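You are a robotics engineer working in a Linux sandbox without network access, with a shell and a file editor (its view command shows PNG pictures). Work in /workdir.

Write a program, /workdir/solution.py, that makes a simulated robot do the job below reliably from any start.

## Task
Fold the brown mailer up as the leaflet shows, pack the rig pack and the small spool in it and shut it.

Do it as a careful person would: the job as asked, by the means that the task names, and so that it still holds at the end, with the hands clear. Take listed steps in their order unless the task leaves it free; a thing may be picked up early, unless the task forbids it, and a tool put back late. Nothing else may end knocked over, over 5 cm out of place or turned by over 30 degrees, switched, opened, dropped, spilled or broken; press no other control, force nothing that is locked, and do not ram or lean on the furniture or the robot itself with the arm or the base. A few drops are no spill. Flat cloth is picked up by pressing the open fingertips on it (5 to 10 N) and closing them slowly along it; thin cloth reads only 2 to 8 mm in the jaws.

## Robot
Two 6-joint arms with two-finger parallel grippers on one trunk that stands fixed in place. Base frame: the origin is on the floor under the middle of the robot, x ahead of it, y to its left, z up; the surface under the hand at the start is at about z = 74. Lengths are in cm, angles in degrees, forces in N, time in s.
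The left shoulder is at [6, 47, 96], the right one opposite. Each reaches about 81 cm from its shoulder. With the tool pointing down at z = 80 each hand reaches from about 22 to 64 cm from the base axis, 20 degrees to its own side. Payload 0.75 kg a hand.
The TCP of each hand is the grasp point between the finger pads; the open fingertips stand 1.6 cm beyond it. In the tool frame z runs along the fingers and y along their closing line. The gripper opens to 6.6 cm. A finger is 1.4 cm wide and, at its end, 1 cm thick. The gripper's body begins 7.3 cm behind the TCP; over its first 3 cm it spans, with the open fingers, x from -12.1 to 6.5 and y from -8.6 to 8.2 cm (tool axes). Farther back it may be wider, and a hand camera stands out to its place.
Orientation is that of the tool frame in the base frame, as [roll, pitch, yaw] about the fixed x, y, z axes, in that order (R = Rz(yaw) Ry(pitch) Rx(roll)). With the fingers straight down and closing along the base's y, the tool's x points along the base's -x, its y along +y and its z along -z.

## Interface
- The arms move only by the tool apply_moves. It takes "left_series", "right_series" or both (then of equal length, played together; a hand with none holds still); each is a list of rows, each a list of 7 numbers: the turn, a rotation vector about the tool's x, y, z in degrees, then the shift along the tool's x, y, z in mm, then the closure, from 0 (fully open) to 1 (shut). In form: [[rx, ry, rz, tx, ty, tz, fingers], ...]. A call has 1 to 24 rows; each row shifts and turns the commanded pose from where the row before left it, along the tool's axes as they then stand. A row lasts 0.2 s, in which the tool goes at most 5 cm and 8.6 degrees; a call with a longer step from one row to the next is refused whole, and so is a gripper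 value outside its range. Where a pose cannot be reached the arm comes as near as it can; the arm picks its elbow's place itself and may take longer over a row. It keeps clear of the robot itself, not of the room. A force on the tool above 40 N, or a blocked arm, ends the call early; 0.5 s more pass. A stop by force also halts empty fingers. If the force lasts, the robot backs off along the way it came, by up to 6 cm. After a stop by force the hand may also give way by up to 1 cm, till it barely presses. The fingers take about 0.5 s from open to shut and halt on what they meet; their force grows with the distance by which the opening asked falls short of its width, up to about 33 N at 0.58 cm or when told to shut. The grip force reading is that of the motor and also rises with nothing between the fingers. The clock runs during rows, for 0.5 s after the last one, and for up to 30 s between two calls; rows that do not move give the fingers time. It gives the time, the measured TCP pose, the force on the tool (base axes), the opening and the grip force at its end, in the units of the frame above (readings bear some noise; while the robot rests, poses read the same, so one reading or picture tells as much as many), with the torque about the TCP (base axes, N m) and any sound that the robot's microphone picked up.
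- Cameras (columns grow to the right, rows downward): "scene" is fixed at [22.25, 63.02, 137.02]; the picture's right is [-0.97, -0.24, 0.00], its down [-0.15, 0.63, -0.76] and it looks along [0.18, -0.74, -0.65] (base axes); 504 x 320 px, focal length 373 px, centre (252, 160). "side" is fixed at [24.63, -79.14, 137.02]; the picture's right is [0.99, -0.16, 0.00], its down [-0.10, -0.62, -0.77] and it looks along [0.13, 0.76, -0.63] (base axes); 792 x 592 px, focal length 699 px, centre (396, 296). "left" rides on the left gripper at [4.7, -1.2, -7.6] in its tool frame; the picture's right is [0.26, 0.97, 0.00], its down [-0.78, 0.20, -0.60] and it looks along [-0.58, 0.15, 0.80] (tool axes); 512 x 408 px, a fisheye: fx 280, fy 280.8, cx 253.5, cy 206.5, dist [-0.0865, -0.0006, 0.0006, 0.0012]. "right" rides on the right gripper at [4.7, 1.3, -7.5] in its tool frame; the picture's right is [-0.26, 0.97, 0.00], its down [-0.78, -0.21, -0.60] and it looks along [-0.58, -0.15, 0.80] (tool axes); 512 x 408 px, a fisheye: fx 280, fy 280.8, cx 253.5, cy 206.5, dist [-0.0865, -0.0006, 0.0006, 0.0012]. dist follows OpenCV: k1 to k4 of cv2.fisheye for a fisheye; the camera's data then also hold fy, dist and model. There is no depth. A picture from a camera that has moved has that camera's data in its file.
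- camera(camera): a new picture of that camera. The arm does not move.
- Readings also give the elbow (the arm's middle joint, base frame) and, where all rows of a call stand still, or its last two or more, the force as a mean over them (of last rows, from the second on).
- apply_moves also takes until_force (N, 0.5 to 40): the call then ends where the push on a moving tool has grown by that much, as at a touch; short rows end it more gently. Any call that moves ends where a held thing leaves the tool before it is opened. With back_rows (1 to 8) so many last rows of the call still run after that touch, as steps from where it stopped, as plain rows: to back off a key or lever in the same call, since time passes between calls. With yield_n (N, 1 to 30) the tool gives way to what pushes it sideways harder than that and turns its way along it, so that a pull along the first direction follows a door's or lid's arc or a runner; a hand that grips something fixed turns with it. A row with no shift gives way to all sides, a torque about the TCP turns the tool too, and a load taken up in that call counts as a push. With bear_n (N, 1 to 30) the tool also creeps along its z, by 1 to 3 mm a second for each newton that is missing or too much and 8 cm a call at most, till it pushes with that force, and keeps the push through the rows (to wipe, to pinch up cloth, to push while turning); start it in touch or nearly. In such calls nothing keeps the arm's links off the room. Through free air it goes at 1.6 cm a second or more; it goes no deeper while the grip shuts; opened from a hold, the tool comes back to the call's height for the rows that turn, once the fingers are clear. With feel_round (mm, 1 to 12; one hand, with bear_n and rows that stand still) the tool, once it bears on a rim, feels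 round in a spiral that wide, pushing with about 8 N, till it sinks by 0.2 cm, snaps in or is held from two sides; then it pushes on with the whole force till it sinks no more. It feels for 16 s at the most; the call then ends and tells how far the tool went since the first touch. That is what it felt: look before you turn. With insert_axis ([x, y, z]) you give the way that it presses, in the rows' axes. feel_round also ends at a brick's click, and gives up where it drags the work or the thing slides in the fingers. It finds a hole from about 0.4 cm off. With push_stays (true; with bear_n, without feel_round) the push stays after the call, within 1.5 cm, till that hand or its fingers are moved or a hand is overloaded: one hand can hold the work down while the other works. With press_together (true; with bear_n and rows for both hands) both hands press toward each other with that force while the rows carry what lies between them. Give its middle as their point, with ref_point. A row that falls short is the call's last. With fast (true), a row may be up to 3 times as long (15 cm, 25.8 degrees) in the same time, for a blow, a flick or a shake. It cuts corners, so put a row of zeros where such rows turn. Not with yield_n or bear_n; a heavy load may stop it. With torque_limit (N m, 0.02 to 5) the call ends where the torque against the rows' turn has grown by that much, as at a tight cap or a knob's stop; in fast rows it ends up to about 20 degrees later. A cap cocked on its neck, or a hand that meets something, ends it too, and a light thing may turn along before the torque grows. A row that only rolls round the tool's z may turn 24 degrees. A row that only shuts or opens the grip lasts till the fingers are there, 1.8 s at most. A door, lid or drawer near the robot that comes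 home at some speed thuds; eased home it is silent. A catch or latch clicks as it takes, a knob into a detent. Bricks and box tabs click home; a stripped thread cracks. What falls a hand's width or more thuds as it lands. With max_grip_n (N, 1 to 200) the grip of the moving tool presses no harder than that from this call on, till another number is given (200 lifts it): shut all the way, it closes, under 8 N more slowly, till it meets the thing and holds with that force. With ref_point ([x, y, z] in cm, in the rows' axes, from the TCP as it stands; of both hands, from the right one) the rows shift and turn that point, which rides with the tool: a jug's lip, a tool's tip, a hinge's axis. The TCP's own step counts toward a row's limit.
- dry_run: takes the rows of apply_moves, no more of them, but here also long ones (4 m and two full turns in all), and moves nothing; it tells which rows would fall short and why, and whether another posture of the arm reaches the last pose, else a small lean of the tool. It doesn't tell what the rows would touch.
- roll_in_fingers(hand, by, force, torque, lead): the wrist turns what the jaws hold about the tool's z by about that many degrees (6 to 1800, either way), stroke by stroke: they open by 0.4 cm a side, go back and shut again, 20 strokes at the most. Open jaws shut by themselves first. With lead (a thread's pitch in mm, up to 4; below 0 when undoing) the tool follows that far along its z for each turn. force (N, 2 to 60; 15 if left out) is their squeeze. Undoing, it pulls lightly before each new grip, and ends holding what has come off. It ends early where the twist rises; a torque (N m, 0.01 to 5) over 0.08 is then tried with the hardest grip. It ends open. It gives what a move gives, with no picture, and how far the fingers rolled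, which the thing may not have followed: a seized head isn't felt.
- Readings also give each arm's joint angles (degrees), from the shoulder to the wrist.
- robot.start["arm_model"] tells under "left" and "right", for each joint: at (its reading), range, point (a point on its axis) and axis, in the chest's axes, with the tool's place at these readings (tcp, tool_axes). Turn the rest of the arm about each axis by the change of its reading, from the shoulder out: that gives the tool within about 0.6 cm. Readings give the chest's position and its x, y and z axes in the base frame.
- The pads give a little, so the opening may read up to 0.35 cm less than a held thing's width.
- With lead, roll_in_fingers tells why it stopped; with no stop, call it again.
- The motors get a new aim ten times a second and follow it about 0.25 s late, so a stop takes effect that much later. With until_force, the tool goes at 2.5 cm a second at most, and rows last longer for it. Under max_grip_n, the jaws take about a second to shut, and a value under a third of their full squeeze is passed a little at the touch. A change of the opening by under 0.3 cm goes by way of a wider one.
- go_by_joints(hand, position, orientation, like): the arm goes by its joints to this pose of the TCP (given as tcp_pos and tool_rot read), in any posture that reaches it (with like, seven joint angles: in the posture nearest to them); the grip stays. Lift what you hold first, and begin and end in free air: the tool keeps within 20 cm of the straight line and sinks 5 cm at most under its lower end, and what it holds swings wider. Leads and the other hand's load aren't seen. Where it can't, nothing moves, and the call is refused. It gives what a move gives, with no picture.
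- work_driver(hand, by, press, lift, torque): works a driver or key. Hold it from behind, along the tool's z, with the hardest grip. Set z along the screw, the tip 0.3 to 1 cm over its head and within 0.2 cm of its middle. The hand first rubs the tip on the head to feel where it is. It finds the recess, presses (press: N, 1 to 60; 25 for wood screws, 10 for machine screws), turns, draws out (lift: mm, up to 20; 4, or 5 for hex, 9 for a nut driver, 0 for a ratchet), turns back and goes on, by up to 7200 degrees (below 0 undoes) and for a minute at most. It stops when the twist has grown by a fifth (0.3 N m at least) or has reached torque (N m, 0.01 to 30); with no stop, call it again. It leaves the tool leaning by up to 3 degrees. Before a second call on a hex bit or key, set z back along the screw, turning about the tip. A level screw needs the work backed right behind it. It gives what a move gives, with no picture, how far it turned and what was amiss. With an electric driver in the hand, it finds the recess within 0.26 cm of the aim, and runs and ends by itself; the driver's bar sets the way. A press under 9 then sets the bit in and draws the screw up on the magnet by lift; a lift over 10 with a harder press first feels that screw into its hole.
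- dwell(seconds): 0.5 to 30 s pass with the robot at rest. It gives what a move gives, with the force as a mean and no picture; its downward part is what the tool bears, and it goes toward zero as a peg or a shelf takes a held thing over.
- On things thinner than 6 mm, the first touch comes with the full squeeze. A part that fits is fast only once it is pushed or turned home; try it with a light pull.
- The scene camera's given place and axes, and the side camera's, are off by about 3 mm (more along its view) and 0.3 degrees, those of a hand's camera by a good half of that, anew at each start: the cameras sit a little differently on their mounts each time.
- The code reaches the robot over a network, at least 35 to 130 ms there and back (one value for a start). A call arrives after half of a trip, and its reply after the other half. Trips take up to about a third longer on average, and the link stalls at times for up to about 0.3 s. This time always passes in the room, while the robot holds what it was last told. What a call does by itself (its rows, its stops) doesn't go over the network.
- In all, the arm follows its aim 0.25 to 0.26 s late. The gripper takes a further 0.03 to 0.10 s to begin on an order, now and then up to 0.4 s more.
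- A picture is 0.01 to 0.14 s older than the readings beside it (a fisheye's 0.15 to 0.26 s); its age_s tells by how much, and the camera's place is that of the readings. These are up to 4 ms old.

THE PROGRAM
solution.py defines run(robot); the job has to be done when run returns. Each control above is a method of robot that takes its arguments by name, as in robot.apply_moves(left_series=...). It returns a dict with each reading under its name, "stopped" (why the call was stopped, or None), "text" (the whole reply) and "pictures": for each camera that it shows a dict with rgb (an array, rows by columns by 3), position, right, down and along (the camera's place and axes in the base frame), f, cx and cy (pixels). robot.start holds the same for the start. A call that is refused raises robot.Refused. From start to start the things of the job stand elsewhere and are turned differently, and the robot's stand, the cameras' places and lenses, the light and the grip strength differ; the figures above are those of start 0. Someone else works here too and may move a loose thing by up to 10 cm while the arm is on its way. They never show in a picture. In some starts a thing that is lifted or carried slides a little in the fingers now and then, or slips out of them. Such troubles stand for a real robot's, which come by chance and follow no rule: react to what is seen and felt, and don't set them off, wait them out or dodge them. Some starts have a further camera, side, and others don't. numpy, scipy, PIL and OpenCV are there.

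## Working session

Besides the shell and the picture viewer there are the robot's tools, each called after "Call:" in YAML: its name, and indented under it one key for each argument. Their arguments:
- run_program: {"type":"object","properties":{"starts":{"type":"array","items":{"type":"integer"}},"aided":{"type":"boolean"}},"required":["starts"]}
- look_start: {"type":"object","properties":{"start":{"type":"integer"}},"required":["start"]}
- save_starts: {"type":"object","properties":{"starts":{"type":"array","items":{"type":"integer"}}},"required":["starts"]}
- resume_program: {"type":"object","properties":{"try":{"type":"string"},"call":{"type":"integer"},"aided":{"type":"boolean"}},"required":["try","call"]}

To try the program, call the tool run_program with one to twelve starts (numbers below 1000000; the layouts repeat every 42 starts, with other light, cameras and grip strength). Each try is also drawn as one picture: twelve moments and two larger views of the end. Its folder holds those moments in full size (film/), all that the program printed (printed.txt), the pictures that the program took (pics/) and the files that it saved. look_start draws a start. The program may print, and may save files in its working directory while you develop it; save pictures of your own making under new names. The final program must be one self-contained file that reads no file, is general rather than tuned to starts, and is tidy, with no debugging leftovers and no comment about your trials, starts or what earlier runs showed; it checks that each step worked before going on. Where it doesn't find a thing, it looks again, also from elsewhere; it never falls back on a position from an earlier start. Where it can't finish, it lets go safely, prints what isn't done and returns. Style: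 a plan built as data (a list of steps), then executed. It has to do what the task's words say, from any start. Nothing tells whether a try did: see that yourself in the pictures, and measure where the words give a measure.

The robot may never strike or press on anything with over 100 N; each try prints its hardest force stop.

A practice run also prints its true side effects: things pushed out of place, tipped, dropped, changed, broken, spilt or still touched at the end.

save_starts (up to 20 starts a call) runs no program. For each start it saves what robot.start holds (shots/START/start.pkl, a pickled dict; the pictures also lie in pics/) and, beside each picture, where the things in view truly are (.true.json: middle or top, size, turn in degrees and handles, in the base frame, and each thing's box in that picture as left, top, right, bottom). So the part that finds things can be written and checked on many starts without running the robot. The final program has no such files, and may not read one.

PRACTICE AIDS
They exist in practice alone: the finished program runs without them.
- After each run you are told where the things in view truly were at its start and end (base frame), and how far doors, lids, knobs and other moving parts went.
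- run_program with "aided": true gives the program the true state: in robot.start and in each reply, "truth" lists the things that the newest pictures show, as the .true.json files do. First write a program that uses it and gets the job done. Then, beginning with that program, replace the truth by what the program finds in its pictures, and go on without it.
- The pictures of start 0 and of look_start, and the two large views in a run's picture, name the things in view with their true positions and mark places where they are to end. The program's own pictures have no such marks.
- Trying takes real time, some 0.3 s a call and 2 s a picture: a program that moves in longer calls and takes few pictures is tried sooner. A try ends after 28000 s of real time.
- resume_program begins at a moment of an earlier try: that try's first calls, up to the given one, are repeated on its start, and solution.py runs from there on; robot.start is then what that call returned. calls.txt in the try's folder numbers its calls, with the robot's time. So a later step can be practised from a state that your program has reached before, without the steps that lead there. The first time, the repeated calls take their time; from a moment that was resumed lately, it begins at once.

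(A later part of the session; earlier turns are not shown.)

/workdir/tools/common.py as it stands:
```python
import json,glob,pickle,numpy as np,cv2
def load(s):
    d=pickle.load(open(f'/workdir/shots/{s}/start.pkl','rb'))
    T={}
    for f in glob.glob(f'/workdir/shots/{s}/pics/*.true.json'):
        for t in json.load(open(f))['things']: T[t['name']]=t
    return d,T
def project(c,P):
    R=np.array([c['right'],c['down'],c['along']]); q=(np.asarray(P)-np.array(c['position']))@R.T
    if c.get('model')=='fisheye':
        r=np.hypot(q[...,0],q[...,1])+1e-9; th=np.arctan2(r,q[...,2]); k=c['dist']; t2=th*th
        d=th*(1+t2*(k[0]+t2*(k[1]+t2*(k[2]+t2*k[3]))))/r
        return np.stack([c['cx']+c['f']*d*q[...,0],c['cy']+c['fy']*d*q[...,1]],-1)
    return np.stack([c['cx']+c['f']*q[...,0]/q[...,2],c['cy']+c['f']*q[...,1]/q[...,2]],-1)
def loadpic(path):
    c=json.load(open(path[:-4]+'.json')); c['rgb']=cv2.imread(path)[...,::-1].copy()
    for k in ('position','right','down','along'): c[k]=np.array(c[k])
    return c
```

```bash
cd /workdir && for s in 108 79; do echo "== $s"; cat runs/091_start$s/log.txt | tail -n +5 | cut -c1-200; done
```

```text
== 108
    left 7 [-0.5 -0.3 -0.2  2.2  2.2  3.5  0.4  0.6 -0.  -0.1  0.1 -0.1] rms [0.08, 0.04, 0.09, 0.2, 0.14, 0.14]
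    side 1 [ 0.4 -0.2  0.2  0.3  0.  -0. ] rms [0.0, 0.0, 0.01, 0.04, 0.05, 0.0]
drag c30
    3,180 
    @32 36.3,11.6,-68   
    @38 36.1,19.6,-74   
ratchet back_earL c40
    180,0 
    @50  beL=5  
ratchet back_earL c52
    180,0 
    @62 37.0,18.3,-75   
ratchet back_earL c64
    180,0 
    @74 37.5,17.3,-76 beL=27  
ratchet back_earL c76
    180,0 
    @86 38.0,16.4,-77 beL=40  
carry c88
    180,2.2,-1 0.2 table
    @97 35.9,18.8,-83 beL=43  
ratchet front c99
    0,0 
    @109  front=11  
ratchet front c111
    0,0 
    @121 36.9,18.8,-82 front=24  
ratchet front c123
    0,0 
    @133 38.3,18.8,-82 front=33  
crease_front c135
    11.5,45,180 
    14,180,0 0.6 stand
    @151  front=88 feL=-14 feR=-14  
raise_back c156
    144,2.2,1 0.2 table
    @169 36.4,15.8,-97 back=75 beL=-2  
hold_back c171
    36,7.42,1 
    @180  back=89  
recline c183
    235,210 
    @193  lid=-49 wR=44  <wR-19>
fold_ear back_earL c196
    35,40,330 
    @199    <wR-18>
    @206  beL=92  <wR-19>
fold_ear front_earL c209
    15,38,180 
    @211    <wR-19>
    @218 37.7,14.8,-96 front=78 feL=54  <wR-16>
fold_ear front_earL c221
    15,38,180 
    @223  front=82  <wR-12>
    @230  front=78 feL=87  
right_front c233
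    60 
    @236 37.4,15.2,-97   
    @243  front=88  
close_left c246
    -1.1,180,8 
    stop 256 row 3 (left hand): left the tool
    STUCK 
    @260  lid=-46 beL=89 oL=50 tL=54 iL=17 wR=27  <oL+6 tL-118 iL-101>
hold_back c263
    30,6.93,1 
    @267  back=72 lid=-43  <tL-124 iL-124>
    @274  back=88  <tL-118 iL-132>
close_left c277
    -1.1,180,0 -0.7 mailer
    STUCK the left arm has no room for the mailer
    @281    <tL-123 iL-132>
hold_back c284
    30,6.93,1 
    @286  back=73 oL=54  <tL-125 iL-131>
    @293  back=88  <tL-156 iL-99>
close_left c296
    -0.4,180,0 -0.8 mailer
    STUCK the left arm has no room for the mailer
    @298 36.3,15.3,-100 back=72 oL=50  <tL-162 iL-91>
FAILED closing the left side
end call 301 t=564 real=1783/1279
== 79
    left 7 [ 1.4  0.2 -0.4 -4.3 -4.  -7.9 -1.2 -0.6 -0.2 -0.2  0.1  0.1] rms [0.05, 0.08, 0.03, 0.12, 0.15, 0.07]
    side 1 [-0.1  0.2  0.1 -0.   0.  -0.1] rms [0.02, 0.05, 0.04, 0.02, 0.02, 0.02]
ratchet back_earL c33
    180,0 
    @35 41.2,20.8,-84   
    @43 41.4,20.3,-85 beL=22  
ratchet back_earL c45
    180,0 
    @55 41.6,19.6,-86 beL=39  
carry c57
    180,2.2,-1 0.1 table
    @66 35.7,18.6,-83 beL=43  
ratchet front c68
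    0,0 
    @78  front=6  
ratchet front c80
    0,0 
    stop 88 row 5 (left hand): 40 N 
    STUCK 
    @91 35.3,18.4,-84   
ratchet front c93
    0,0 
    @104  front=17  
ratchet front c106
    0,0 
    @115 36.9,18.1,-83 front=27  
crease_front c117
    11.5,35,180 
    4,0,0 0.6 stand
    @135  front=90 feL=-24 feR=-24  
raise_back c140
     -99.0 joints
    STUCK the left arm has no room for the joints
raise_back c143
     -99.0 joints
    STUCK the left arm has no room for the joints
raise_back c146
     -99.0 joints
    STUCK the left arm has no room for the joints
raise_back c149
     -99.0 joints
    STUCK the left arm has no room for the joints
raise_back c152
     -99.0 joints
    STUCK the left arm has no room for the joints
raise_back c155
     -99.0 joints
    STUCK the left arm has no room for the joints
FAILED folding the back wall up
end call 158 t=197 real=555/501
```

```bash
cd /workdir && for s in 81; do echo "== $s"; sed -n '/^tip_up/,$p' runs/091_start$s/log.txt | cut -c1-200; done; for s in 82 47; do echo "== $s"; sed -n '/^hold_lid/,$p' runs/091_start$s/log.txt | cut -c1-200; done; echo == 83;  sed -n '/^pack/,$p' runs/091_start83/log.txt | cut -c1-200; echo == 69; cat runs/091_start69/log.txt | head -50 | cut -c1-200
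```

```text
== 81
tip_up c220
    -1,180,7 
    @224 39.1,14.9,-90 lid=-45 wR=26  
fold_ear back_earR c228
    35,25,210 
    @231 32.2,13.0,-90 lid=-47 tip=10 TILT10 <tL-6>
    @237  beR=89 TILT10 <tL-6>
fold_ear front_earR c239
    15,38,270 
    @241  beR=85 TILT10 
    @247 31.7,13.1,-91 beR=89 feR=89 TILT9 <beR-8>
close_right c249
    -0.4,180,14 
    @251  lid=-45 beR=81 feR=85 TILT10 
    stop 255 row 16 (right hand): 51 N 
    STUCK 
    stop 257 row 3 (right hand): the arm was blocked
    @260 31.4,12.3,-93 beR=89 feR=89 oR=60 tL=90 tR=51 iL=89 iR=-29 tip=0 TILT3 <[ 0.2  0.5 -0.1]tR-24 iR+110>
tip_up c262
    -1,0,7 
    @270 36.0,-34.4,-62 oR=37 tR=34 iR=-47 TILT66 <LOST>
    STUCK the mailer is not where it should be
    @272   TILT66 <LOST>
    @278   TILT65 <LOST>
tip_up c279
    -1,0,7 
    @282   TILT65 <LOST>
    STUCK the mailer is not where it should be
    @284   TILT65 <LOST>
    @290   TILT65 <LOST>
tip_up c291
    -1,0,7 
    @294   TILT65 <LOST>
    STUCK the mailer is not where it should be
    @296   TILT65 <LOST>
    @302   TILT65 <LOST>
tip_up c303
    -1,0,7 
    @306   TILT65 <LOST>
    STUCK the mailer is not where it should be
    @308   TILT65 <LOST>
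    @314   TILT65 <LOST>
FAILED closing the right side
end call 315 t=641 real=1844/1417
== 82
hold_lid c365
    170,7.41,1 
    @369  front=84 tL=87 tR=91 iL=92 iR=88  <tL+9>
    @375 31.5,9.4,-96 lid=0 TILT1 <tL+6>
clasp_lid c377
    14,1 
    @380  front=87 TILT1 <tL+5>
    @388 31.9,10.0,-98 iL=88 wR=172  <tR-5>
fold_wing c391
    10,1 
    @393  front=84 tL=91  
    @400  front=87 tL=87 wL=94  
curl_tuck c403
    @405  lid=16 iL=92  <wR-8>
    9,90 
    @411  front=84  <wR-12>
    @417 32.8,9.7,-97 front=87 lid=23 tuck=88 wR=104  <tuck-11>
hold_down c420
    22,90 
    @426  front=84 lid=5 tuck=50  <tL+8>
clasp_lid c429
    14,1 
    @432  back=88  
    @440 32.3,10.2,-99 front=87 back=84 lid=2 wR=172  
curl_tuck c443
    @445  back=88 lid=18  
    12,90 
    STUCK the left arm finds no free way
    @450  lid=3 wR=104  
hold_down c453
    22,90 
    @457  front=84 back=84  <wL+5 beL-6 tL+8>
clasp_lid c460
    14,1 
    @465  back=88  <wL+6 beL-8 tL+6>
    @473  front=87 back=84 wR=172  <wL+5>
curl_tuck c476
    @478 31.9,10.5,-98 back=88 lid=17  
    12,90 
    STUCK the left arm finds no free way
    @483  lid=3 wR=104  
FAILED folding the wings and the tuck flap in and shutting the lid
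end call 486 t=721 real=1836/1585
== 47
hold_lid c360
    170,7.41,1 
    @364  tR=91 iR=88  <LOST>
    STUCK the mailer is not where it should be
    @367    <LOST>
hold_lid c377
    162,7.68,1 
    @380    <LOST>
    STUCK the mailer is not where it should be
    @383    <LOST>
hold_lid c393
    162,7.68,1 
    @396    <LOST>
    STUCK the mailer is not where it should be
    @399    <LOST>
    @407    <wR+5>
hold_lid c409
    162,7.68,1 
    @412    <LOST>
    STUCK the mailer is not where it should be
    @415    <LOST>
    @423    <wR+6>
hold_lid c425
    162,7.68,1 
    @428    <LOST>
    STUCK the mailer is not where it should be
    @431    <LOST>
    @439    <wR+6>
hold_lid c441
    162,7.68,1 
    @444    <LOST>
    STUCK the mailer is not where it should be
    @447    <LOST>
    @455    <wR+7>
FAILED folding the wings and the tuck flap in and shutting the lid
end call 457 t=849 real=2074/1564
== 83
pack rig pack c446
    item scene [ 47.7 -13.1  75.8  38.1] <[0.  0.  0.  1.1]>  
    20,38.1,90,-21 
    item right [ 47.4 -13.3  75.8  36.6] <[-0.3 -0.2  0.  -0.4]>  
    @455  tL=91  
    inhand [0. 0. 0.] true [ 0.1 -0.1  0.2]
    item right [31.4 11.5 75.8 -2.1] <[-0.1  0.1  0.7 -0.1]>  inbox [-2.1 -0.2  1.1]
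pack small spool c461
    item scene [42.1 -5.7 75.8 -0. ] <[0. 0. 0. 0.]>  
    20,200,270,8 
    item right [ 41.8  -6.3  75.8 637.5] <[-0.3 -0.6  0.   0. ]>  
    STUCK the hand missed the small spool
    @471  back=85  
pack small spool c473
    item side  NONE TILT90 
    item side  NONE TILT90 
    item side  NONE TILT90 
    item side  NONE TILT90 
    item side  NONE TILT90 
    STUCK the small spool is not to be seen
    @493  back=88 tR=91 iR=88 wR=19  <tL+5>
pack small spool c494
    item side  NONE TILT90 
    item side  NONE TILT90 
    item side  NONE TILT90 
    item side  NONE TILT90 
    item side  NONE TILT90 
    STUCK the small spool is not to be seen
pack small spool c515
    item side  NONE TILT90 
    item side  NONE TILT90 
    item side  NONE TILT90 
    item side  NONE TILT90 
    item side  NONE TILT90 
    STUCK the small spool is not to be seen
pack small spool c536
    item side  NONE TILT90 
    item side  NONE TILT90 
    item side  NONE TILT90 
    item side  NONE TILT90 
    item side  NONE TILT90 
    STUCK the small spool is not to be seen
pack small spool c557
    item side  NONE TILT90 
    item side  NONE TILT90 
    item side  NONE TILT90 
    item side  NONE TILT90 
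    item side  NONE TILT90 
    STUCK the small spool is not to be seen
    @577    <tL+5>
pack small spool c578
    item side  NONE TILT90 
    item side  NONE TILT90 
    item side  NONE TILT90 
    item side  NONE TILT90 
    item side  NONE TILT90 
    STUCK the small spool is not to be seen
    @598    <tL+5>
pack small spool c599
    item side  NONE TILT90 
    item side  NONE TILT90 
    item side  NONE TILT90 
    item side  NONE TILT90 
    item side  NONE TILT90 
    STUCK the small spool is not to be seen
    @619    <tL+5>
FAILED packing the small spool
end call 620 t=828 real=2083/1789
== 69
survey c0
    blank off [-0.4  0.2 -0. ]
    scene 1 [ 0.5  0.2  0.4  0.5 -0.  -0. ] rms [0.06, 0.03, 0.12, 0.13, 0.13, 0.07]
    right 7 [-0.2  0.  -0.2  0.6  1.2  0.6 -0.  -0.   0.   0.   0.2 -0. ] rms [0.12, 0.02, 0.11, 0.12, 0.27, 0.07]
    left 7 [ 0.5 -0.4  0.  -1.5 -0.1 -1.3 -0.4 -0.  -0.3 -0.1 -0.   0.1] rms [0.08, 0.05, 0.04, 0.07, 0.16, 0.08]
    side 1 [-0.3 -0.2  0.   0.   0.1 -0. ] rms [0.02, 0.09, 0.08, 0.04, 0.06, 0.08]
drag c30
    3,180 
    @32 28.9,11.9,-13   
drag c40
    3,180 
    @48 29.5,11.9,-15   
drag c50
    3,180 
drag c60
    3,180 
ratchet back_earL c70
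    0,15 -2.2 stand
    STUCK the left arm has no room for the stand
ratchet back_earL c73
    0,15 -2.2 stand
    STUCK the left arm has no room for the stand
ratchet back_earL c76
    0,15 -2.2 stand
    STUCK the left arm has no room for the stand
ratchet back_earL c79
    0,15 -2.2 stand
    STUCK the left arm has no room for the stand
ratchet back_earL c82
    0,15 -2.2 stand
    STUCK the left arm has no room for the stand
ratchet back_earL c85
    0,15 -2.2 stand
    STUCK the left arm has no room for the stand
drag c88
    3,180 
drag c98
    3,180 
    @106 30.2,12.0,-16   
drag c108
    3,180 
drag c118
    3,180 
ratchet back_earL c128
    0,15 -1.7 stand
    STUCK the left arm has no room for the stand
ratchet back_earL c131
    0,15 -1.7 stand
    STUCK the left arm has no room for the stand
ratchet back_earL c134
```

```bash
cd /workdir && cat parts/1_base.py
```

```text
"""Folds the brown mailer, packs the rig pack and the small spool in it and shuts it.

The job is the list PLAN at the end of this file. Lengths are in cm, angles in degrees,
forces in N. The mailer's own frame has X along its long side, Y toward the lid and Z up,
with the origin on the table under the middle of its base.
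"""
import math
import re
from dataclasses import dataclass, field, replace
from functools import cached_property, partial
from itertools import product
from operator import attrgetter

import cv2
import numpy as np
from scipy import ndimage
from scipy.optimize import least_squares
from scipy.spatial import cKDTree
from scipy.spatial.transform import Rotation

EX, EY, EZ = np.eye(3)
NOTHING = np.zeros(3)
TABLE = 74.0
ROWS = 24       # in one call


class Stuck(Exception):
    """A move could not be made, or did not do what it should."""


# ---------------------------------------------------------------- geometry

def sind(angle):
    return math.sin(math.radians(angle))


def cosd(angle):
    return math.cos(math.radians(angle))


def wrap(angle):
    return (angle + 180) % 360 - 180


def length(v):
    return np.sqrt(np.square(v).sum(-1))


def unit(v):
    return v / (length(v)[..., None] + 1e-12)


def heading(azimuth):
    return np.array([cosd(azimuth), sind(azimuth), 0])


def turn(vector):
    """The rotation matrix of a rotation vector."""
    angle = math.hypot(*vector) + 1e-12
    x, y, z = (float(part) / angle for part in vector)
    s, c = sind(angle), cosd(angle)
    k = 1 - c
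    return np.array([[c + k * x * x, k * x * y - s * z, k * x * z + s * y],
                     [k * x * y + s * z, c + k * y * y, k * y * z - s * x],
                     [k * x * z - s * y, k * y * z + s * x, c + k * z * z]])


def turn_of(R):
    return Rotation.from_matrix(R).as_rotvec(degrees=True)


def cross(a, b):
    return np.array([a[1] * b[2] - a[2] * b[1], a[2] * b[0] - a[0] * b[2], a[0] * b[1] - a[1] * b[0]])


def frame(z, y):
    return np.array([cross(y, z), y, z]).T


def hand_axes(azimuth, tilt, spin, lean=0):
    """Fingers down and closing along spin, then tilted so that the wrist moves toward
    azimuth; lean turns the hand about its closing line and raises its wide side."""
    return turn(heading(azimuth + 90) * tilt) @ frame(-EZ, heading(spin)) @ turn(-EY * lean)


# ---------------------------------------------------------------- the arms

SHOULDER = {'left': np.array([6., 47, 96]), 'right': np.array([6., -47, 96])}
MIRROR = {'left': -1, 'right': 1}
UPPER_ARM, FOREARM, HAND, TIP, OPEN = np.array([5.955, 0, 30]), 30., 19.97, 1.6, 6.6
TOOL = np.array([[0, 0, 1.], [0, 1, 0], [-1, 0, 0]])
LOWEST = np.array([-175, -104, 2, -175, -105, -175.])
HIGHEST = np.array([175, 70, 178, 175, 126, 175.])
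STIFFNESS = np.array([2.6, 4.4, 5.5, .9, 1.7, .5])


def chain(hand, q):
    """The axis of each joint, a point on each axis, and the tool's axes."""
    s = MIRROR[hand]
    waist = turn(EZ * s * q[0])
    fore = waist @ turn(EY * (q[1] + q[2] - 90))
    rolled = fore @ turn(EX * s * q[3])
    R = rolled @ turn(EY * q[4]) @ turn(EX * s * q[5]) @ TOOL
    shoulder = SHOULDER[hand]
    elbow = shoulder + waist @ turn(EY * q[1]) @ UPPER_ARM
    wrist = elbow + FOREARM * fore[:, 0]
    axes = [s * EZ, waist[:, 1], waist[:, 1], s * fore[:, 0], rolled[:, 1], s * R[:, 2]]
    return np.array(axes), np.array([shoulder, shoulder, elbow, wrist, wrist, wrist]), R


def tool_pose(hand, q):
    _, points, R = chain(hand, q)
    return points[3] + HAND * R[:, 2], R


def flipped(q):
    """The other wrist posture for the same tool pose."""
    return np.array([q[0], q[1], q[2], wrap(q[3] + 180), -q[4], wrap(q[5] + 180)])


def joints_for(hand, p, R, near=None):
    s, upper, crank = MIRROR[hand], math.hypot(*UPPER_ARM), math.atan2(UPPER_ARM[0], UPPER_ARM[2])
    x, y, z = (p - HAND * R[:, 2] - SHOULDER[hand]).tolist()
    far = math.hypot(x, y, z)
    if not 5 < far < upper + FOREARM - .04:
        return None
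    waist = math.degrees(math.atan2(y, x))
    rise = math.asin(z / far) + math.acos((upper**2 + far**2 - FOREARM**2) / (2 * upper * far))
    shoulder = 90 - math.degrees(crank + rise)
    elbow = 180 + math.degrees(crank - math.acos((upper**2 + FOREARM**2 - far**2) / (2 * upper * FOREARM)))
    M = (turn((0, 0, waist)) @ turn((0, shoulder + elbow - 90, 0))).T @ R @ TOOL.T
    wrist = s * math.atan2(M[1, 0], -M[2, 0]), math.acos(min(1, max(-1, M[0, 0]))), s * math.atan2(M[0, 1], M[0, 2])
    q = np.array([s * waist, shoulder, elbow, *map(math.degrees, wrist)])
    if near is None:
        return q
    return near + min(wrap(q - near), wrap(flipped(q) - near), key=lambda d: abs(d).sum())


def leeway(postures):
    """Degrees left to a joint's limit, a stretched elbow or a straight wrist."""
    Q = np.atleast_2d(postures)
    return min((Q - LOWEST).min(), (HIGHEST - Q).min(), Q[:, 2].min() - 18, abs(Q[:, 4]).min() - 10) - 2


@dataclass
class Way:
    """A pose of the fingertips to go through. What is left out stays as it was."""
    p: np.ndarray = None
    R: np.ndarray = None
    gap: float = None
    push: np.ndarray = None
    rows: int = 1
    step: float = 3.
    box: 'Box' = None       # the mailer as it will be by then
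    touch: float = 6.5      # so much of the fingers may touch it
    shun: tuple = ()        # but not these panels


class Arm:
    """One arm: what it reads, what it was told, and how it strays from both."""
    DOUBT = np.array([2, 1, 1, 4, 4, 4, .7, .7, .7, .18, .18, .18])

    def __init__(self, name, reply):
        self.name = name
        self.errors = np.zeros(12)          # of the joints, the shoulder's place and the camera's
        self.read(reply)
        self.aim, self.want = self.read_pose, self.q
        self.gap, self.push, self.squeeze = OPEN, NOTHING, 200
        self.adrift = False                 # after a stop the commanded pose is only roughly known
        self.last_way = np.zeros(6)         # the direction in which each joint last moved
        self.extra_lag, self.samples = np.zeros((2, 6)), np.ones((2, 6))

    def read(self, reply):
        angles = Rotation.from_euler('xyz', reply[self.name + '_tool_rot'], degrees=True)
        self.read_pose = np.array(reply[self.name + '_tcp_pos']), angles.as_matrix()
        self.width = reply[self.name + '_grip_width']
        self.force = np.array(reply[self.name + '_ft_force'])
        self.q = np.delete(reply[self.name + '_joint angles'], 2)
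        finer = joints_for(self.name, *self.read_pose, self.q)
        if finer is not None and abs(finer - self.q).max() < .3:
            self.q = finer

    def pose(self, q, errors=None):
        """The true fingertip place and tool axes at the read joint angles q."""
        errors = self.errors if errors is None else errors
        p, R = tool_pose(self.name, q + errors[:6])
        return p + errors[6:9] + TIP * R[:, 2], R

    def posture(self, p, R, near=None):
        near = None if near is None else near + self.errors[:6]
        q = joints_for(self.name, p - self.errors[6:9] - TIP * R[:, 2], R, near)
        return None if q is None else q - self.errors[:6]

    def higher(self, q, rise):
        """The same wrist angles with the wrist higher, drawn in where the arm would be stretched."""
        _, points, R = chain(self.name, q)
        wrist = points[3] - points[0]
        if rise == 0 or wrist[2] > 34:
            return q
        wrist[2] = min(wrist[2] + rise, 34)
        wrist[:2] *= min(1, np.sqrt(57**2 - wrist[2]**2) / length(wrist[:2]))
        return np.r_[joints_for(self.name, wrist + points[0] + HAND * R[:, 2], R)[:3], q[3:]]

    def filled(self, ways):
        last = Way(*self.pose(self.want), self.gap, self.push)
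        for way in ways:
            kept = {key: getattr(last, key) for key in ('p', 'R', 'gap', 'push') if getattr(way, key) is None}
            last = replace(way, **kept)
            yield last

    def path(self, ways, swing=6.):
        """Rows of (joint angles, opening, push) along straight lines through the ways."""
        (p, R), q, push, rows = self.pose(self.want), self.want, self.push, []
        for way in self.filled(ways):
            vector = turn_of(R.T @ way.R)
            n = int(np.ceil(max(way.rows, length(way.p - p) / way.step, length(vector) / swing) - 1e-6))
            for part in np.arange(1, n + 1) / n:
                q = self.posture(p + (way.p - p) * part, R @ turn(vector * part), q)
                if q is None or (q < LOWEST + 1).any() or (q > HIGHEST - 1).any():
                    raise Stuck(f'the {self.name} arm does not reach')
                rows.append((q, way.gap, push + (way.push - push) * part))
            p, R, push = way.p, way.R, way.push
        return rows

    def commands(self, path):
        """Joint commands that make up for the soft joints' sag and friction and give the push."""
        at, way, out = self.q, self.last_way, []
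        for q, _, push in path:
            moves = abs(q - at) > .08
            way, at = np.where(moves, np.sign(q - at), way), np.where(moves, q, at)
            axes, points, R = chain(self.name, q)
            torque = lambda place, force: (axes * np.cross(place - points, force)).sum(1) / 100
            masses = [(1, .79, points[1] + .69 * (points[2] - points[1])),
                      (2, .74, points[2] + .62 * (points[3] - points[2])), (5, .75, points[3] + R @ [-.5, 0, 8.5])]
            weight = sum(torque(place, -9.81 * kg * EZ) * (np.arange(6) <= link) for link, kg, place in masses)
            sag = np.array([0, .15, .35, 0, 0, 0]) + weight * [0, .17, 0, .7, .5, 0]
            friction = np.array([.17, .55 + .08 * abs(weight[1]), .45, .22, .22, .22])
            lead = way * max(0, 1 - length(push) / 8)
            lag = sag - lead * friction + self.extra_lag[0] * (1 + lead) / 2 + self.extra_lag[1] * (1 - lead) / 2
            out.append((q - lag + torque(points[3] + HAND * R[:, 2], push) / STIFFNESS, way))
        return out

    def learn(self, before):
        """After a move through free air: note how far each joint stayed behind."""
        miss = self.q - self.want
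        for j in np.flatnonzero(((self.want - before) * self.last_way > .4) & (abs(miss) < 2)):
            side = int(self.last_way[j] < 0)
            self.samples[side, j] += 1
            self.extra_lag[side, j] += miss[j] * max(.25, 1 / self.samples[side, j])


class Rig:
    """Turns paths into calls of the robot."""

    def __init__(self, robot):
        self.robot = robot
        self.arms = {name: Arm(name, robot.start) for name in SHOULDER}
        self.clicks = 0

    def listen(self, reply):
        self.clicks += len(re.findall('heard.*click', reply['text']))
        return reply

    def take(self, reply):
        for arm in self.arms.values():
            arm.read(reply)
        return self.listen(reply)

    def picture(self, camera):
        return self.listen(self.robot.camera(camera=camera))['pictures'][camera]

    def wait(self, seconds):
        self.take(self.robot.dwell(seconds=seconds))

    def jump(self, arm, q):
        """Go by the joints; this also makes the commanded pose known again after a stop."""
        p, R = tool_pose(arm.name, q)
        angles = Rotation.from_matrix(R).as_euler('xyz', degrees=True)
        reply = self.take(self.robot.go_by_joints(hand=arm.name, position=p.tolist(), orientation=angles.tolist(),
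                                                  like=np.insert(q, 2, 0).tolist()))
        arm.aim, arm.want, arm.last_way, arm.push, arm.adrift = (p, R), q, np.zeros(6), NOTHING, False
        if reply['stopped'] or abs(arm.q - q).max() > 12:
            self.give_up(reply['stopped'] or 'the arm took another posture')

    def give_up(self, why):
        for arm in self.arms.values():
            arm.aim, arm.want, arm.push, arm.adrift = arm.read_pose, arm.q, NOTHING, True
        raise Stuck(why)

    def play(self, paths, squeeze=200, free=False, sliding=False):
        """Play the arms' paths together. With sliding, card may slip from between the fingers."""
        count = max(map(len, paths.values()))
        paths = {arm: path + path[-1:] * (count - len(path)) for arm, path in paths.items()}
        commands = {arm: arm.commands(path) for arm, path in paths.items()}
        rows, marks = self.rows(paths, commands)
        for first in range(0, len(marks), ROWS):
            series = {arm.name + '_series': rows[arm][first:first + ROWS] for arm in paths}
            limit = {'max_grip_n': squeeze} if any(arm.squeeze != squeeze for arm in paths) else {}
            reply = self.take(self.robot.apply_moves(**series, **limit))
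            stopped = reply['stopped'] or ('out of reach' in reply['text'] and 'a row fell short')
            row = re.search(r'row (\d+)', reply['text']) if stopped else None
            i, aims = marks[min(first + (int(row[1]) if row else ROWS), len(marks)) - 1]
            slid = stopped and sliding and 'left the tool' in stopped
            for arm, path in paths.items():
                arm.squeeze = squeeze
                if slid:
                    self.jump(arm, commands[arm][i][0])
                else:
                    arm.aim = aims[arm]
                (arm.want, arm.gap, arm.push), arm.last_way = path[i], commands[arm][i][1]
            if slid:
                eased = {arm: [(arm.want, arm.gap + .3, arm.push)] + path[i + 1:] for arm, path in paths.items()}
                return self.play(eased, squeeze, free, sliding)
            if stopped:
                self.give_up(stopped)
        for arm, path in paths.items() if free else ():
            arm.adrift |= length(arm.pose(arm.q)[0] - arm.pose(arm.want)[0]) > 1.3
            if count > 4 and not arm.adrift:
                arm.learn(path[-4][0])

    @staticmethod
    def rows(paths, commands):
        """The robot's rows, and for each the index in the paths and the commanded poses after it."""
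        rows, marks, aims = {arm: [] for arm in paths}, [], {arm: arm.aim for arm in paths}
        for i in range(len(next(iter(paths.values())))):
            goals = {arm: tool_pose(arm.name, commands[arm][i][0]) for arm in paths}
            size = max(max(length(p - aims[arm][0]) / 4.9, length(turn_of(aims[arm][1].T @ R)) / 8.5)
                       for arm, (p, R) in goals.items())
            for left in range(int(size) + 1, 0, -1):
                for arm, (p, R) in list(aims.items()):
                    vector, shift = turn_of(R.T @ goals[arm][1]) / left, (goals[arm][0] - p) / left
                    closure = np.clip(1 - paths[arm][i][1] / OPEN, 0, 1)
                    rows[arm].append(np.r_[vector, R.T @ shift * 10, closure].tolist())
                    aims[arm] = p + shift, R @ turn(vector)
                marks.append((i, dict(aims)))
        return rows, marks

    def go(self, arm, *ways, **how):
        self.play({arm: arm.path(ways)}, **how)

    def bear(self, arm, force):
        """Add what the joints' friction took from a downward push. Gives the push that is now asked."""
        missing = min(force - arm.force[2], 11)
        if missing > 1:
            self.go(arm, Way(push=arm.push - missing * EZ, rows=2))
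        return -arm.push[2]
```

```bash
cd /workdir && sed -n 250,260p runs/091_start108/calls.txt | cut -c1-250; ls runs/091_start108 | head -30; ls runs/091_start108/pics | wc -l; sed -n 250,262p runs/091_start81/calls.txt | cut -c1-250; cat tools/looks.py; cat tools/relook.py
```

```text
250 397.0 s camera
251 397.1 s camera
252 399.0 s apply_moves
253 400.4 s apply_moves
254 401.8 s apply_moves
255 407.2 s apply_moves
256 408.3 s apply_moves
257 410.1 s apply_moves
258 411.2 s apply_moves
259 413.9 s apply_moves
260 414.0 s camera
calls.txt
film
film.png
log.txt
look_032.pkl
look_038.pkl
look_042.pkl
look_050.pkl
look_054.pkl
look_062.pkl
look_066.pkl
look_074.pkl
look_078.pkl
look_086.pkl
look_090.pkl
look_097.pkl
look_101.pkl
look_109.pkl
look_113.pkl
look_121.pkl
look_125.pkl
look_133.pkl
look_137.pkl
look_144.pkl
look_151.pkl
look_159.pkl
look_169.pkl
look_173.pkl
look_180.pkl
look_186.pkl
342
250 426.9 s apply_moves
251 426.9 s camera
252 427.0 s camera
253 427.1 s camera
254 428.7 s apply_moves
255 432.4 s apply_moves
256 434.0 s apply_moves
257 435.5 s apply_moves
258 436.9 s apply_moves
259 439.2 s apply_moves
260 439.3 s camera
261 439.3 s camera
262 439.4 s camera
import sys,glob,pickle,os; sys.path[:0]=['/workdir','/workdir/tools']
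from harness import *
from common import loadpic
def files(run): return sorted(f for f in glob.glob(f'{run}/pics/*.png') if not os.path.basename(f).startswith('000'))
def picfiles(run,L):
    F=files(run)
    if 'nth' in L: return F[L['nth']-len(L['pics']):L['nth']]
    calls=[int(l.split()[0]) for l in open(run+'/calls.txt') if l.split()[-1]=='camera']
    for shift in (0,1,2,3):
        try: out=[F[calls.index(c-shift)] for c,_ in L['pics']]
        except ValueError: continue
        if all(f.endswith(n+'.png') for f,(_,n) in zip(out,L['pics'])): return out
class Rb: pass
CACHE={}
def views(run,L):
    out=[]
    for f,(_,n) in zip(picfiles(run,L),L['pics']):
        pic=loadpic(f); cam=Camera(pic,L['arms'].get(n)); e,cam.table,cam.table_share=L['cameras'][n]; cam.errors[:]=e
        if (run,n) in CACHE and not os.environ.get('OLD'): cam.table=CACHE[run,n]
        elif (cam.table[0]-cam.table[2])/cam.table.sum()>.06 and not os.environ.get('OLD'):
            c=np.vstack([cv2.imread(g)[::8,::8,::-1].reshape(-1,3) for g in files(run) if g.endswith(n+'.png')][::3]).astype(np.float32); c=c[(c.sum(1)>200)&(c.sum(1)<480)]
            cam.table=CACHE.setdefault((run,n),np.median(c[(c[:,0]-c[:,2])/c.sum(1)<.03],0)) if (run,n) not in CACHE else CACHE[run,n]
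        out.append(View(pic,cam,L['arms'].values())); out[-1].name=n; out[-1].raw=pic['rgb']
    return out
def draw(v,box,col=(0,255,0),img=None):
    img=np.ascontiguousarray(v.raw[...,::-1]).copy() if img is None else img
    for name,pts in OUTLINES.items():
        for a,b in zip(pts,np.roll(pts,1,0)):
            P=np.array([box.on(name,*p) for p in np.linspace(a,b,6)]); cv2.polylines(img,[np.rint(v.pixels(P)*8).astype(np.int32)],False,col,1,cv2.LINE_AA,3)
    return img
def load_look(spec):
    r,s,n=spec.split(':'); run=f'/workdir/runs/{int(r):03d}_start{s}'
    f=(glob.glob(f'{run}/look_{int(n):03d}.pkl')+glob.glob(f'{run}/item_{int(n):03d}.pkl'))[0]; return run,pickle.load(open(f,'rb'))
def tile(v,img,centre,size=400):
    "crop round a point"
    if not v.camera.arm:
        c=v.pixels(centre); h=int(v.camera.focal[0]*26/length(centre-v.place.position)); x,y=np.clip(c,h,[img.shape[1]-h,img.shape[0]-h]).astype(int); img=img[max(y-h,0):y+h,max(x-h,0):x+h]
    return cv2.resize(img,(size*img.shape[1]//img.shape[0],size),interpolation=cv2.INTER_CUBIC)
def sheet(rows,out='/tmp/m.png'):
    rows=[np.hstack(r) for r in rows]; w=max(r.shape[1] for r in rows); cv2.imwrite(out,np.vstack([np.pad(r,((0,0),(0,w-r.shape[1]),(0,0))) for r in rows]))
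if __name__=='__main__':
    rows=[]
    for spec in sys.argv[1:]:
        run,L=load_look(spec); c=Box(*(L.get('true') or L.get('box') or L['states'][0])).at(0,0,4)
        rows.append([tile(v,np.ascontiguousarray(v.raw[...,::-1]),c,360) for v in views(run,L)])
    sheet(rows)
import sys; sys.path[:0]=['/workdir','/workdir/tools']
from looks import *
np.set_printoptions(precision=1,suppress=True,linewidth=200)
rows=[]
for spec in sys.argv[1:]:
    run,L=load_look(spec); V=views(run,L); states=[Box(*s) for s in L['states']]; true=Box(*L['true']) if L['true'] else None
    
    e=Eyes.__new__(Eyes); f=e.track(states,V,L['doubt'],list(HINGES))
    fmt=lambda b:str(b.pose)+' '+' '.join(f'{short(k)}={v:.0f}' for k,v in b.angles.items() if abs(v)>.5)
    print(spec,L['step'],[v.name for v in V]); print(' exp ',fmt(states[0])); print(' others',[{short(k):round(v) for k,v in s.angles.items() if v!=states[0][k]} for s in states[1:]]); print(' doubt',{short(k):v for k,v in L['doubt'].items() if v!=3})
    print(' fit ',fmt(f.box),'score %.0f'%f.score,f.right,f.wrong)
    if true:
        print(' true',fmt(true)); g=e.best_of([true],V,L['doubt']); print(' from true',fmt(g.box),'score %.0f'%g.score,g.right,g.wrong,[v.edges(g.box,.45).tally() for v in V])
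    rows.append([tile(v,draw(v,f.box),f.box.at(0,0,4),360) for v in V])
sheet(rows)
```

```bash
cd /workdir && sed -n 1,330p parts/3_eyes.py
```

```text
# ---------------------------------------------------------------- seeing

COARSE = 4      # pixels to a cell of the coarse picture


def edge_samples(step=.6):
    """Points along the panels' edges: panel, place, direction, and the hinge that lies there."""
    samples = []
    for index, (name, points) in enumerate(OUTLINES.items()):
        near = [hinge for hinge, (parent, _, _) in HINGES.items() if name in (hinge, parent)]
        for a, b in zip(points, np.roll(points, -1, 0)):
            n = int(length(b - a) / step)
            for p in a + (b - a) * (np.arange(n)[:, None] + .5) / max(n, 1):
                in_notch = abs(p[0]) < 1.3 and p[1] < -10.9
                in_tab = abs(p[0]) > 20.9 and abs(p[1]) < 1.2
                hinges = [h for h in near if abs((p - HINGES[h][1]) @ HINGES[h][2]) < .01]
                if n > 1 and not in_notch and not in_tab:
                    samples.append((index, [*p, 0], [*unit(b - a), 0], PANELS.index((hinges or ['base'])[0])))
    return map(np.array, zip(*samples))


def turns_with(panel, hinge):
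    return panel == hinge or panel != 'base' and turns_with(HINGES[panel][0], hinge)


EDGE_PANEL, EDGE_POINT, EDGE_WAY, EDGE_HINGE = edge_samples()
TURNS_WITH = {hinge: np.array([turns_with(panel, hinge) for panel in PANELS]) for hinge in HINGES}


def robot_balls(arm):
    """Balls (x, y, z, radius) that cover an arm."""
    p, R = arm.pose(arm.q)
    finger = [(0, side * (arm.width / 2 + y), z, radius) for side in (-1, 1) for y, z, radius in
              ((.2, -.3, .6), (.4, -1.2, .9), (.6, -2.4, 1.3), (.9, -3.8, 1.8), (1.2, -5.6, 2.4), (1.3, -8, 2.6))]
    body = [(0, y, -10.5, 2.8) for y in (-6.5, -3.2, 0, 3.2, 6.5)] + [(0, 0, z, 4.2) for z in (-14, -18, -22)]
    balls = np.array(finger + body + [(5, 0, -10.5, 2.8), (-9.5, 0, -12.5, 3.6), (-5, 0, -14, 3)])
    _, points, _ = chain(arm.name, arm.q)
    links = np.vstack([forearm_points(arm, arm.q), np.linspace(points[1], points[2], 8)])
    return np.vstack([np.c_[balls[:, :3] @ R.T + p, balls[:, 3]], np.c_[links, np.full(len(links), 5.)]])


class Camera:
    """A camera's lens, the errors of its given place, and the table's colour as it sees it."""
    DOUBT = np.array([.4, .4, .4, .3, .3, .3])

    def __init__(self, picture, arm=None):
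        self.arm, self.errors = arm, arm.errors if arm else np.zeros(6)
        self.centre = np.array([picture['cx'], picture['cy']])
        self.focal = np.array([picture['f'], picture.get('fy', picture['f'])])
        self.bend = picture['dist'] if picture.get('model') == 'fisheye' else None
        self.table, self.table_share = np.array([105, 112, 115], np.float32), 20
        self.height, self.width = picture['rgb'].shape[:2]
        cells = np.stack(np.meshgrid(np.arange(self.width // COARSE), np.arange(self.height // COARSE)), -1)
        self.rays = self.rays_at(cells * COARSE + (COARSE - 1) / 2).astype(np.float32)

    def radius(self, angle):
        if self.bend is None:
            return np.tan(np.minimum(angle, 1.4))
        return angle * np.polyval([*self.bend[::-1], 1], angle**2)

    def pixels(self, points):
        off = length(points[..., :2]) + 1e-9
        radius = self.radius(np.minimum(np.arctan2(off, points[..., 2]), 1.7))
        return self.centre + self.focal * points[..., :2] * (radius / off)[..., None]

    def rays_at(self, pixels):
        flat, angles = (pixels - self.centre) / self.focal, np.linspace(0, 1.4, 400)
        angle = np.interp(length(flat), self.radius(angles), angles)[..., None]
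        return np.concatenate([unit(flat) * np.sin(angle), np.cos(angle)], -1)


@dataclass
class Place:
    """Where a camera is. Its errors are reckoned as a shift and a turn about the pivot."""
    position: np.ndarray
    axes: np.ndarray
    pivot: np.ndarray

    def carried(self, R, shift):
        return Place(R @ self.position + shift, R @ self.axes, R @ self.pivot + shift)

    def off(self, offset):
        R = turn(offset[3:])
        return self.carried(R, self.pivot - R @ self.pivot + offset[:3])

    def offset_to(self, other):
        R = other.axes @ self.axes.T
        return np.r_[other.position + R @ (self.pivot - self.position) - self.pivot, turn_of(R)]


class View:
    """One picture, sorted into card, background and robot."""

    def __init__(self, picture, camera, arms):
        self.camera, self.q = camera, camera.arm and camera.arm.q
        self.given = Place(np.array(picture['position']), np.array([picture[k] for k in ('right', 'down', 'along')]).T,
                           np.array(picture['position']))
        self.place = self.reckoned(camera.errors)
        self.rgb = cv2.GaussianBlur(picture['rgb'].astype(np.float32), (0, 0), .8)
        balls = np.vstack([robot_balls(arm) for arm in arms])
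        toward = balls[:, :3] - self.place.position
        nearness = np.sqrt(np.maximum(length(toward)**2 - balls[:, 3]**2, 1))
        ahead = length(toward) > balls[:, 3] + .5
        self.hidden = (self.rays() @ (toward / nearness[:, None])[ahead].T.astype(np.float32) > 1).any(-1)
        self.coarse = cv2.resize(self.rgb, self.hidden.shape[::-1], interpolation=cv2.INTER_AREA)
        self.note_table()
        self.brown, self.light = self.tones(self.rgb)
        brown, light = self.tones(self.coarse)
        self.evidence = np.where(brown > .07, 1, -(light > -.55).astype(np.float32)) * ~self.hidden

    def reckoned(self, errors):
        """The camera's place, if these are the errors of its arm or mount."""
        arm = self.camera.arm
        if not arm:
            return replace(self.given.off(errors), pivot=np.array([36, 14, TABLE]))
        (p0, R0), (p1, R1) = arm.pose(self.q, np.zeros(12)), arm.pose(self.q, errors)
        R = R1 @ R0.T
        return replace(self.given.carried(R, p1 - R @ p0 + R1 @ errors[9:]), pivot=p1)

    def rays(self):
        return self.camera.rays @ self.place.axes.T.astype(np.float32)

    def landing(self, rays, z=TABLE):
        return self.place.position + rays * ((z - self.place.position[2]) / np.minimum(rays[..., 2:], -1e-3))

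    def pixels(self, points):
        return self.camera.pixels((points - self.place.position) @ self.place.axes)

    def coarse_at(self, image, points, outside=0):
        cells = (self.pixels(points) - (COARSE - 1) / 2) / COARSE
        return ndimage.map_coordinates(image, [cells[..., 1], cells[..., 0]], order=1, cval=outside)

    def note_table(self):
        """The table is the coolest grey of which there is much."""
        x, y, _ = np.moveaxis(self.landing(self.rays()), -1, 0)
        colours = self.coarse[(abs(x - 42) < 17) & (abs(y - 8) < 32) & ~self.hidden]
        if len(colours) < 50:
            colours = self.coarse.reshape(-1, 3)
        colours = colours[colours.sum(1) >= .5 * np.percentile(colours.sum(1), 70)]
        warmth = (colours[:, 0] - colours[:, 2]) / (colours.sum(1) + 1)
        table = colours[(abs(warmth - np.percentile(warmth, 15)) < .03) & (abs(warmth + .025) < .075)]
        if len(table) > self.camera.table_share:
            self.camera.table, self.camera.table_share = np.median(table, 0), len(table)

    def tones(self, rgb):
        """Brownness and log brightness, both 0 on the table."""
        rgb = rgb / self.camera.table
        total = rgb.sum(-1)
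        return (rgb[..., 0] - rgb[..., 2]) / (total + .15), np.log(total / 3 + .03)

    def edges(self, box, reach):
        """Look for the mailer's visible edges within reach of where they should be."""
        R, shift = box.frames
        folded = np.array([name == 'base' or abs(box[name]) > 25 for name in PANELS])[EDGE_HINGE]
        panel, flat, flat_way = EDGE_PANEL[folded], EDGE_POINT[folded], EDGE_WAY[folded]
        place = lambda vectors: np.einsum('nij,nj->ni', R[panel], vectors)
        way, eye = place(flat_way), self.place.position
        out = unit(np.cross(way, place(flat) + shift[panel] - eye))
        out *= np.sign((out * np.cross(way, R[panel, :, 2])).sum(1))[:, None]
        flat = flat + EZ * CARD / 2 * np.sign((out * R[panel, :, 2]).sum(1))[:, None]
        points = place(flat) + shift[panel]

        eye_flat = np.einsum('pi,pij->pj', eye - shift, R)[:, None]
        covered, backed = False, False
        for off in (-.15, .3):
            seen = (points + off * out - shift[:, None]) @ R
            part = eye_flat[..., 2] / (eye_flat[..., 2] - seen[..., 2] + 1e-9)
            hit = (part > 0) & (beyond(eye_flat + part[..., None] * (seen - eye_flat)) < .05)
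            hit[panel, np.arange(len(panel))] = False
            covered, backed = covered | (hit & (part < 1) & (abs(seen[..., 2]) > .2)).any(0), hit.any(0)
        clear = self.coarse_at(self.hidden.astype(np.float32), points, 1) < .3
        keep = clear & ~covered & (length(np.cross(way, unit(points - eye))) > .25)
        panel, flat, points, way, out, backed = (a[keep] for a in (panel, flat, points, way, out, backed))

        pixel = self.pixels(points)
        along, across = ((self.pixels(points + .05 * v) - pixel) / .05 for v in (way, out))
        across -= unit(along) * (across * unit(along)).sum(1)[:, None]
        scale = length(across)
        span = np.maximum(reach, 2.5 / scale)
        steps = np.arange(-23, 24) * np.maximum(span / 20, .5 / scale)[:, None]
        spots = pixel[:, None] + steps[..., None] * across[:, None] + np.array([-.2, 0, .2])[:, None, None, None] * along[:, None]
        brown, light = (ndimage.map_coordinates(image, [spots[..., 1], spots[..., 0]], order=1, cval=none).mean(0)
                        for image, none in ((self.brown, 0), (self.light, -3)))
        steps, inner, outer = steps[:, 3:-3], np.s_[:, :-6], np.s_[:, 6:]
        rim = (brown[inner] - brown[outer]) / .06 * (light[outer] > -.6) * (brown[outer] < .09)
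        fold = np.minimum(abs(light[inner] - light[outer]) / .1, 4) * (np.minimum(brown[inner], brown[outer]) > .04)
        strength = np.where(backed[:, None], fold, rim) * (abs(steps) <= span[:, None])
        best = (strength * (1 - .4 * (steps / span[:, None])**2)).argmax(1)[:, None]
        peak = np.take_along_axis(strength, best, 1)
        weight = np.maximum(strength - .6 * peak, 0) * (abs(np.arange(41) - best) <= 5) + 1e-9
        miss = (weight * steps).sum(1) / weight.sum(1)
        dark = (light[:, 17:30].min(1) < -.6) & (brown[:, 17:30].min(1) < .03)
        normal = unit(np.cross(way, points + miss[:, None] * out - eye)) @ self.place.axes
        spread = np.hypot(.6 / scale, np.where(backed, .12, .05))
        return Edges(panel, flat, normal, spread, miss, peak[:, 0] > 1, backed, dark)


@dataclass
class Edges:
    panel: np.ndarray
    flat: np.ndarray        # the sample's place in the flat blank
    normal: np.ndarray      # of the plane through the camera in which the edge was found
    spread: np.ndarray
    miss: np.ndarray
    found: np.ndarray
    backed: np.ndarray      # there is card behind it
    dark: np.ndarray        # too dark to tell

    def tally(self):
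        """Points for the edges that are where they should be, and the count of those that are and aren't."""
        right = self.found & (abs(self.miss) < 2.2 * self.spread)
        wrong = ~right & ~self.dark
        rim = ~self.backed
        return np.array([np.where(rim, right - 1. * wrong, .6 * right - .3 * wrong).sum(),
                         (right & rim).sum(), (wrong & rim).sum()])


@dataclass
class Fit:
    box: Box
    places: list
    spread: np.ndarray
    score: float
    right: int
    wrong: int

    @property
    def good(self):
        return self.right > 25 and self.right > 1.5 * self.wrong

    @property
    def sure(self):
        return self.right > 3 * self.wrong + 20


POSE = ['x', 'y', 'yaw']


def changed(box, names, change):
    change = dict(zip(names, change))
    return Box(box.pose + [change.pop(name, 0) for name in POSE],
               {**box.angles, **{name: box[name] + by for name, by in change.items()}})


def slopes(box, names, panel, points):
    """How points of the mailer move with each of the named quantities."""
    out, local = [], (points - box.origin) @ box.R
    for name in names:
        if name in HINGES:
            parent, at, (dx, dy) = HINGES[name]
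            axis = np.radians(box.panel(parent)[0] @ [dy, -dx, 0])
            out.append(np.cross(axis, points - box.on(parent, *at)) * TURNS_WITH[name][panel, None])
        else:
            near = changed(box, [name], [.01])
            out.append((local @ near.R.T + near.origin - points) / .01)
    return np.reshape(out, (len(names), len(points), 3))


def fit(box, views, doubt, view_doubts, reaches):
    """Bring the mailer's edges onto those in the views. The doubts tell what may change, and how far."""
    names, places = list(doubt), [view.place for view in views]
    prior = 1 / np.concatenate([list(doubt.values()), *view_doubts])**2
    x, now = np.zeros(len(prior)), box
    blocks = [slice(len(names) + 6 * i, len(names) + 6 * i + 6) for i in range(len(views))]
    for reach in reaches:
        found = [view.edges(now, reach) for view in views]
        for _ in range(3):
            information, pull, (R, shift) = np.diag(prior), -prior * x, now.frames
            for view, edges, block in zip(views, found, blocks):
                points = np.einsum('nij,nj->ni', R[edges.panel], edges.flat) + shift[edges.panel]
                normal = edges.normal @ view.place.axes.T
                miss = (normal * (points - view.place.position)).sum(1)
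                J = np.zeros((len(miss), len(x)))
                J[:, :len(names)] = (slopes(now, names, edges.panel, points) * normal).sum(-1).T
                J[:, block] = -np.c_[normal, np.radians(np.cross(points - view.place.pivot, normal))]
                spread = np.maximum(edges.spread, reach / 7)
                weight = .3 * edges.found / spread**2 / (1 + (miss / spread / 1.8)**2)
                information, pull = information + J.T * weight @ J, pull - J.T @ (weight * miss)
            x += np.linalg.solve(information, pull)
            now = changed(box, names, x)
            for view, place, block in zip(views, places, blocks):
                view.place = place.off(x[block])
    tally = sum(view.edges(now, .45).tally() for view in views)
    result = Fit(now, [view.place for view in views], np.linalg.inv(information), tally[0] - prior @ x**2 / 2, *tally[1:])
    for view, place in zip(views, places):
        view.place = place
    return result


def search(box, views, span, swing, count=3):
    """The poses near the given one at which the mailer best covers brown and only brown."""
    flat = Box((0, 0, 0), box.angles)
    R, shift = flat.frames
    inward = np.cross(EZ, EDGE_WAY)
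    inside, around = ((np.einsum('nij,nj->ni', R[EDGE_PANEL], EDGE_POINT + off * inward) + shift[EDGE_PANEL])[::5]
                      for off in (1, -2))
    around = around[(around[:, 2] < TABLE + .5) & (np.array([flat.distance(p[None]) for p in around]) > 1.5)]
    points, sign = np.vstack([inside, around]), np.r_[np.ones(len(inside)), -np.ones(len(around))]
    points = points - TABLE * EZ
    reach, layers = span + 29, np.arange(int(points[:, 2].max()) + 2)
    steps = np.arange(-reach, reach + 1)
    grid = np.stack(np.meshgrid(box.pose[0] + steps, box.pose[1] + steps, TABLE + layers, indexing='ij'), -1)
    evidence = np.lib.stride_tricks.sliding_window_view(sum(view.coarse_at(view.evidence, grid) for view in views),
                                                        (2 * span + 1,) * 2, (0, 1))
    yaws = box.pose[2] + np.arange(-swing, swing + .1, 4)
    cells = [np.rint(points @ turn(EZ * yaw).T + [29, 29, 0]).astype(int) for yaw in yaws]
    scores = np.array([np.tensordot(sign, evidence[tuple(cell.T)], 1) for cell in cells])
    peaks = np.argwhere(scores == ndimage.maximum_filter(scores, 7))
    best = sorted(peaks, key=lambda i: -scores[tuple(i)])[:count]
    return [box.moved([box.pose[0] + x - span, box.pose[1] + y - span, yaws[yaw]]) for yaw, x, y in best]


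class Eyes:
    """The cameras, their calibration on the flat blank, and the looks at the mailer."""

    def __init__(self, rig):
        self.rig, self.shots = rig, []
        self.cameras = {name: Camera(picture, rig.arms.get(name)) for name, picture in rig.robot.start['pictures'].items()}
        self.fixed = [name for name in self.cameras if name not in rig.arms]

    def view(self, name, picture=None):
        return View(picture or self.rig.picture(name), self.cameras[name], self.rig.arms.values())

    def forget(self):
        self.shots.clear()
        for camera in self.cameras.values():
            camera.errors[:] = 0

    @staticmethod
    def settle(views):
```

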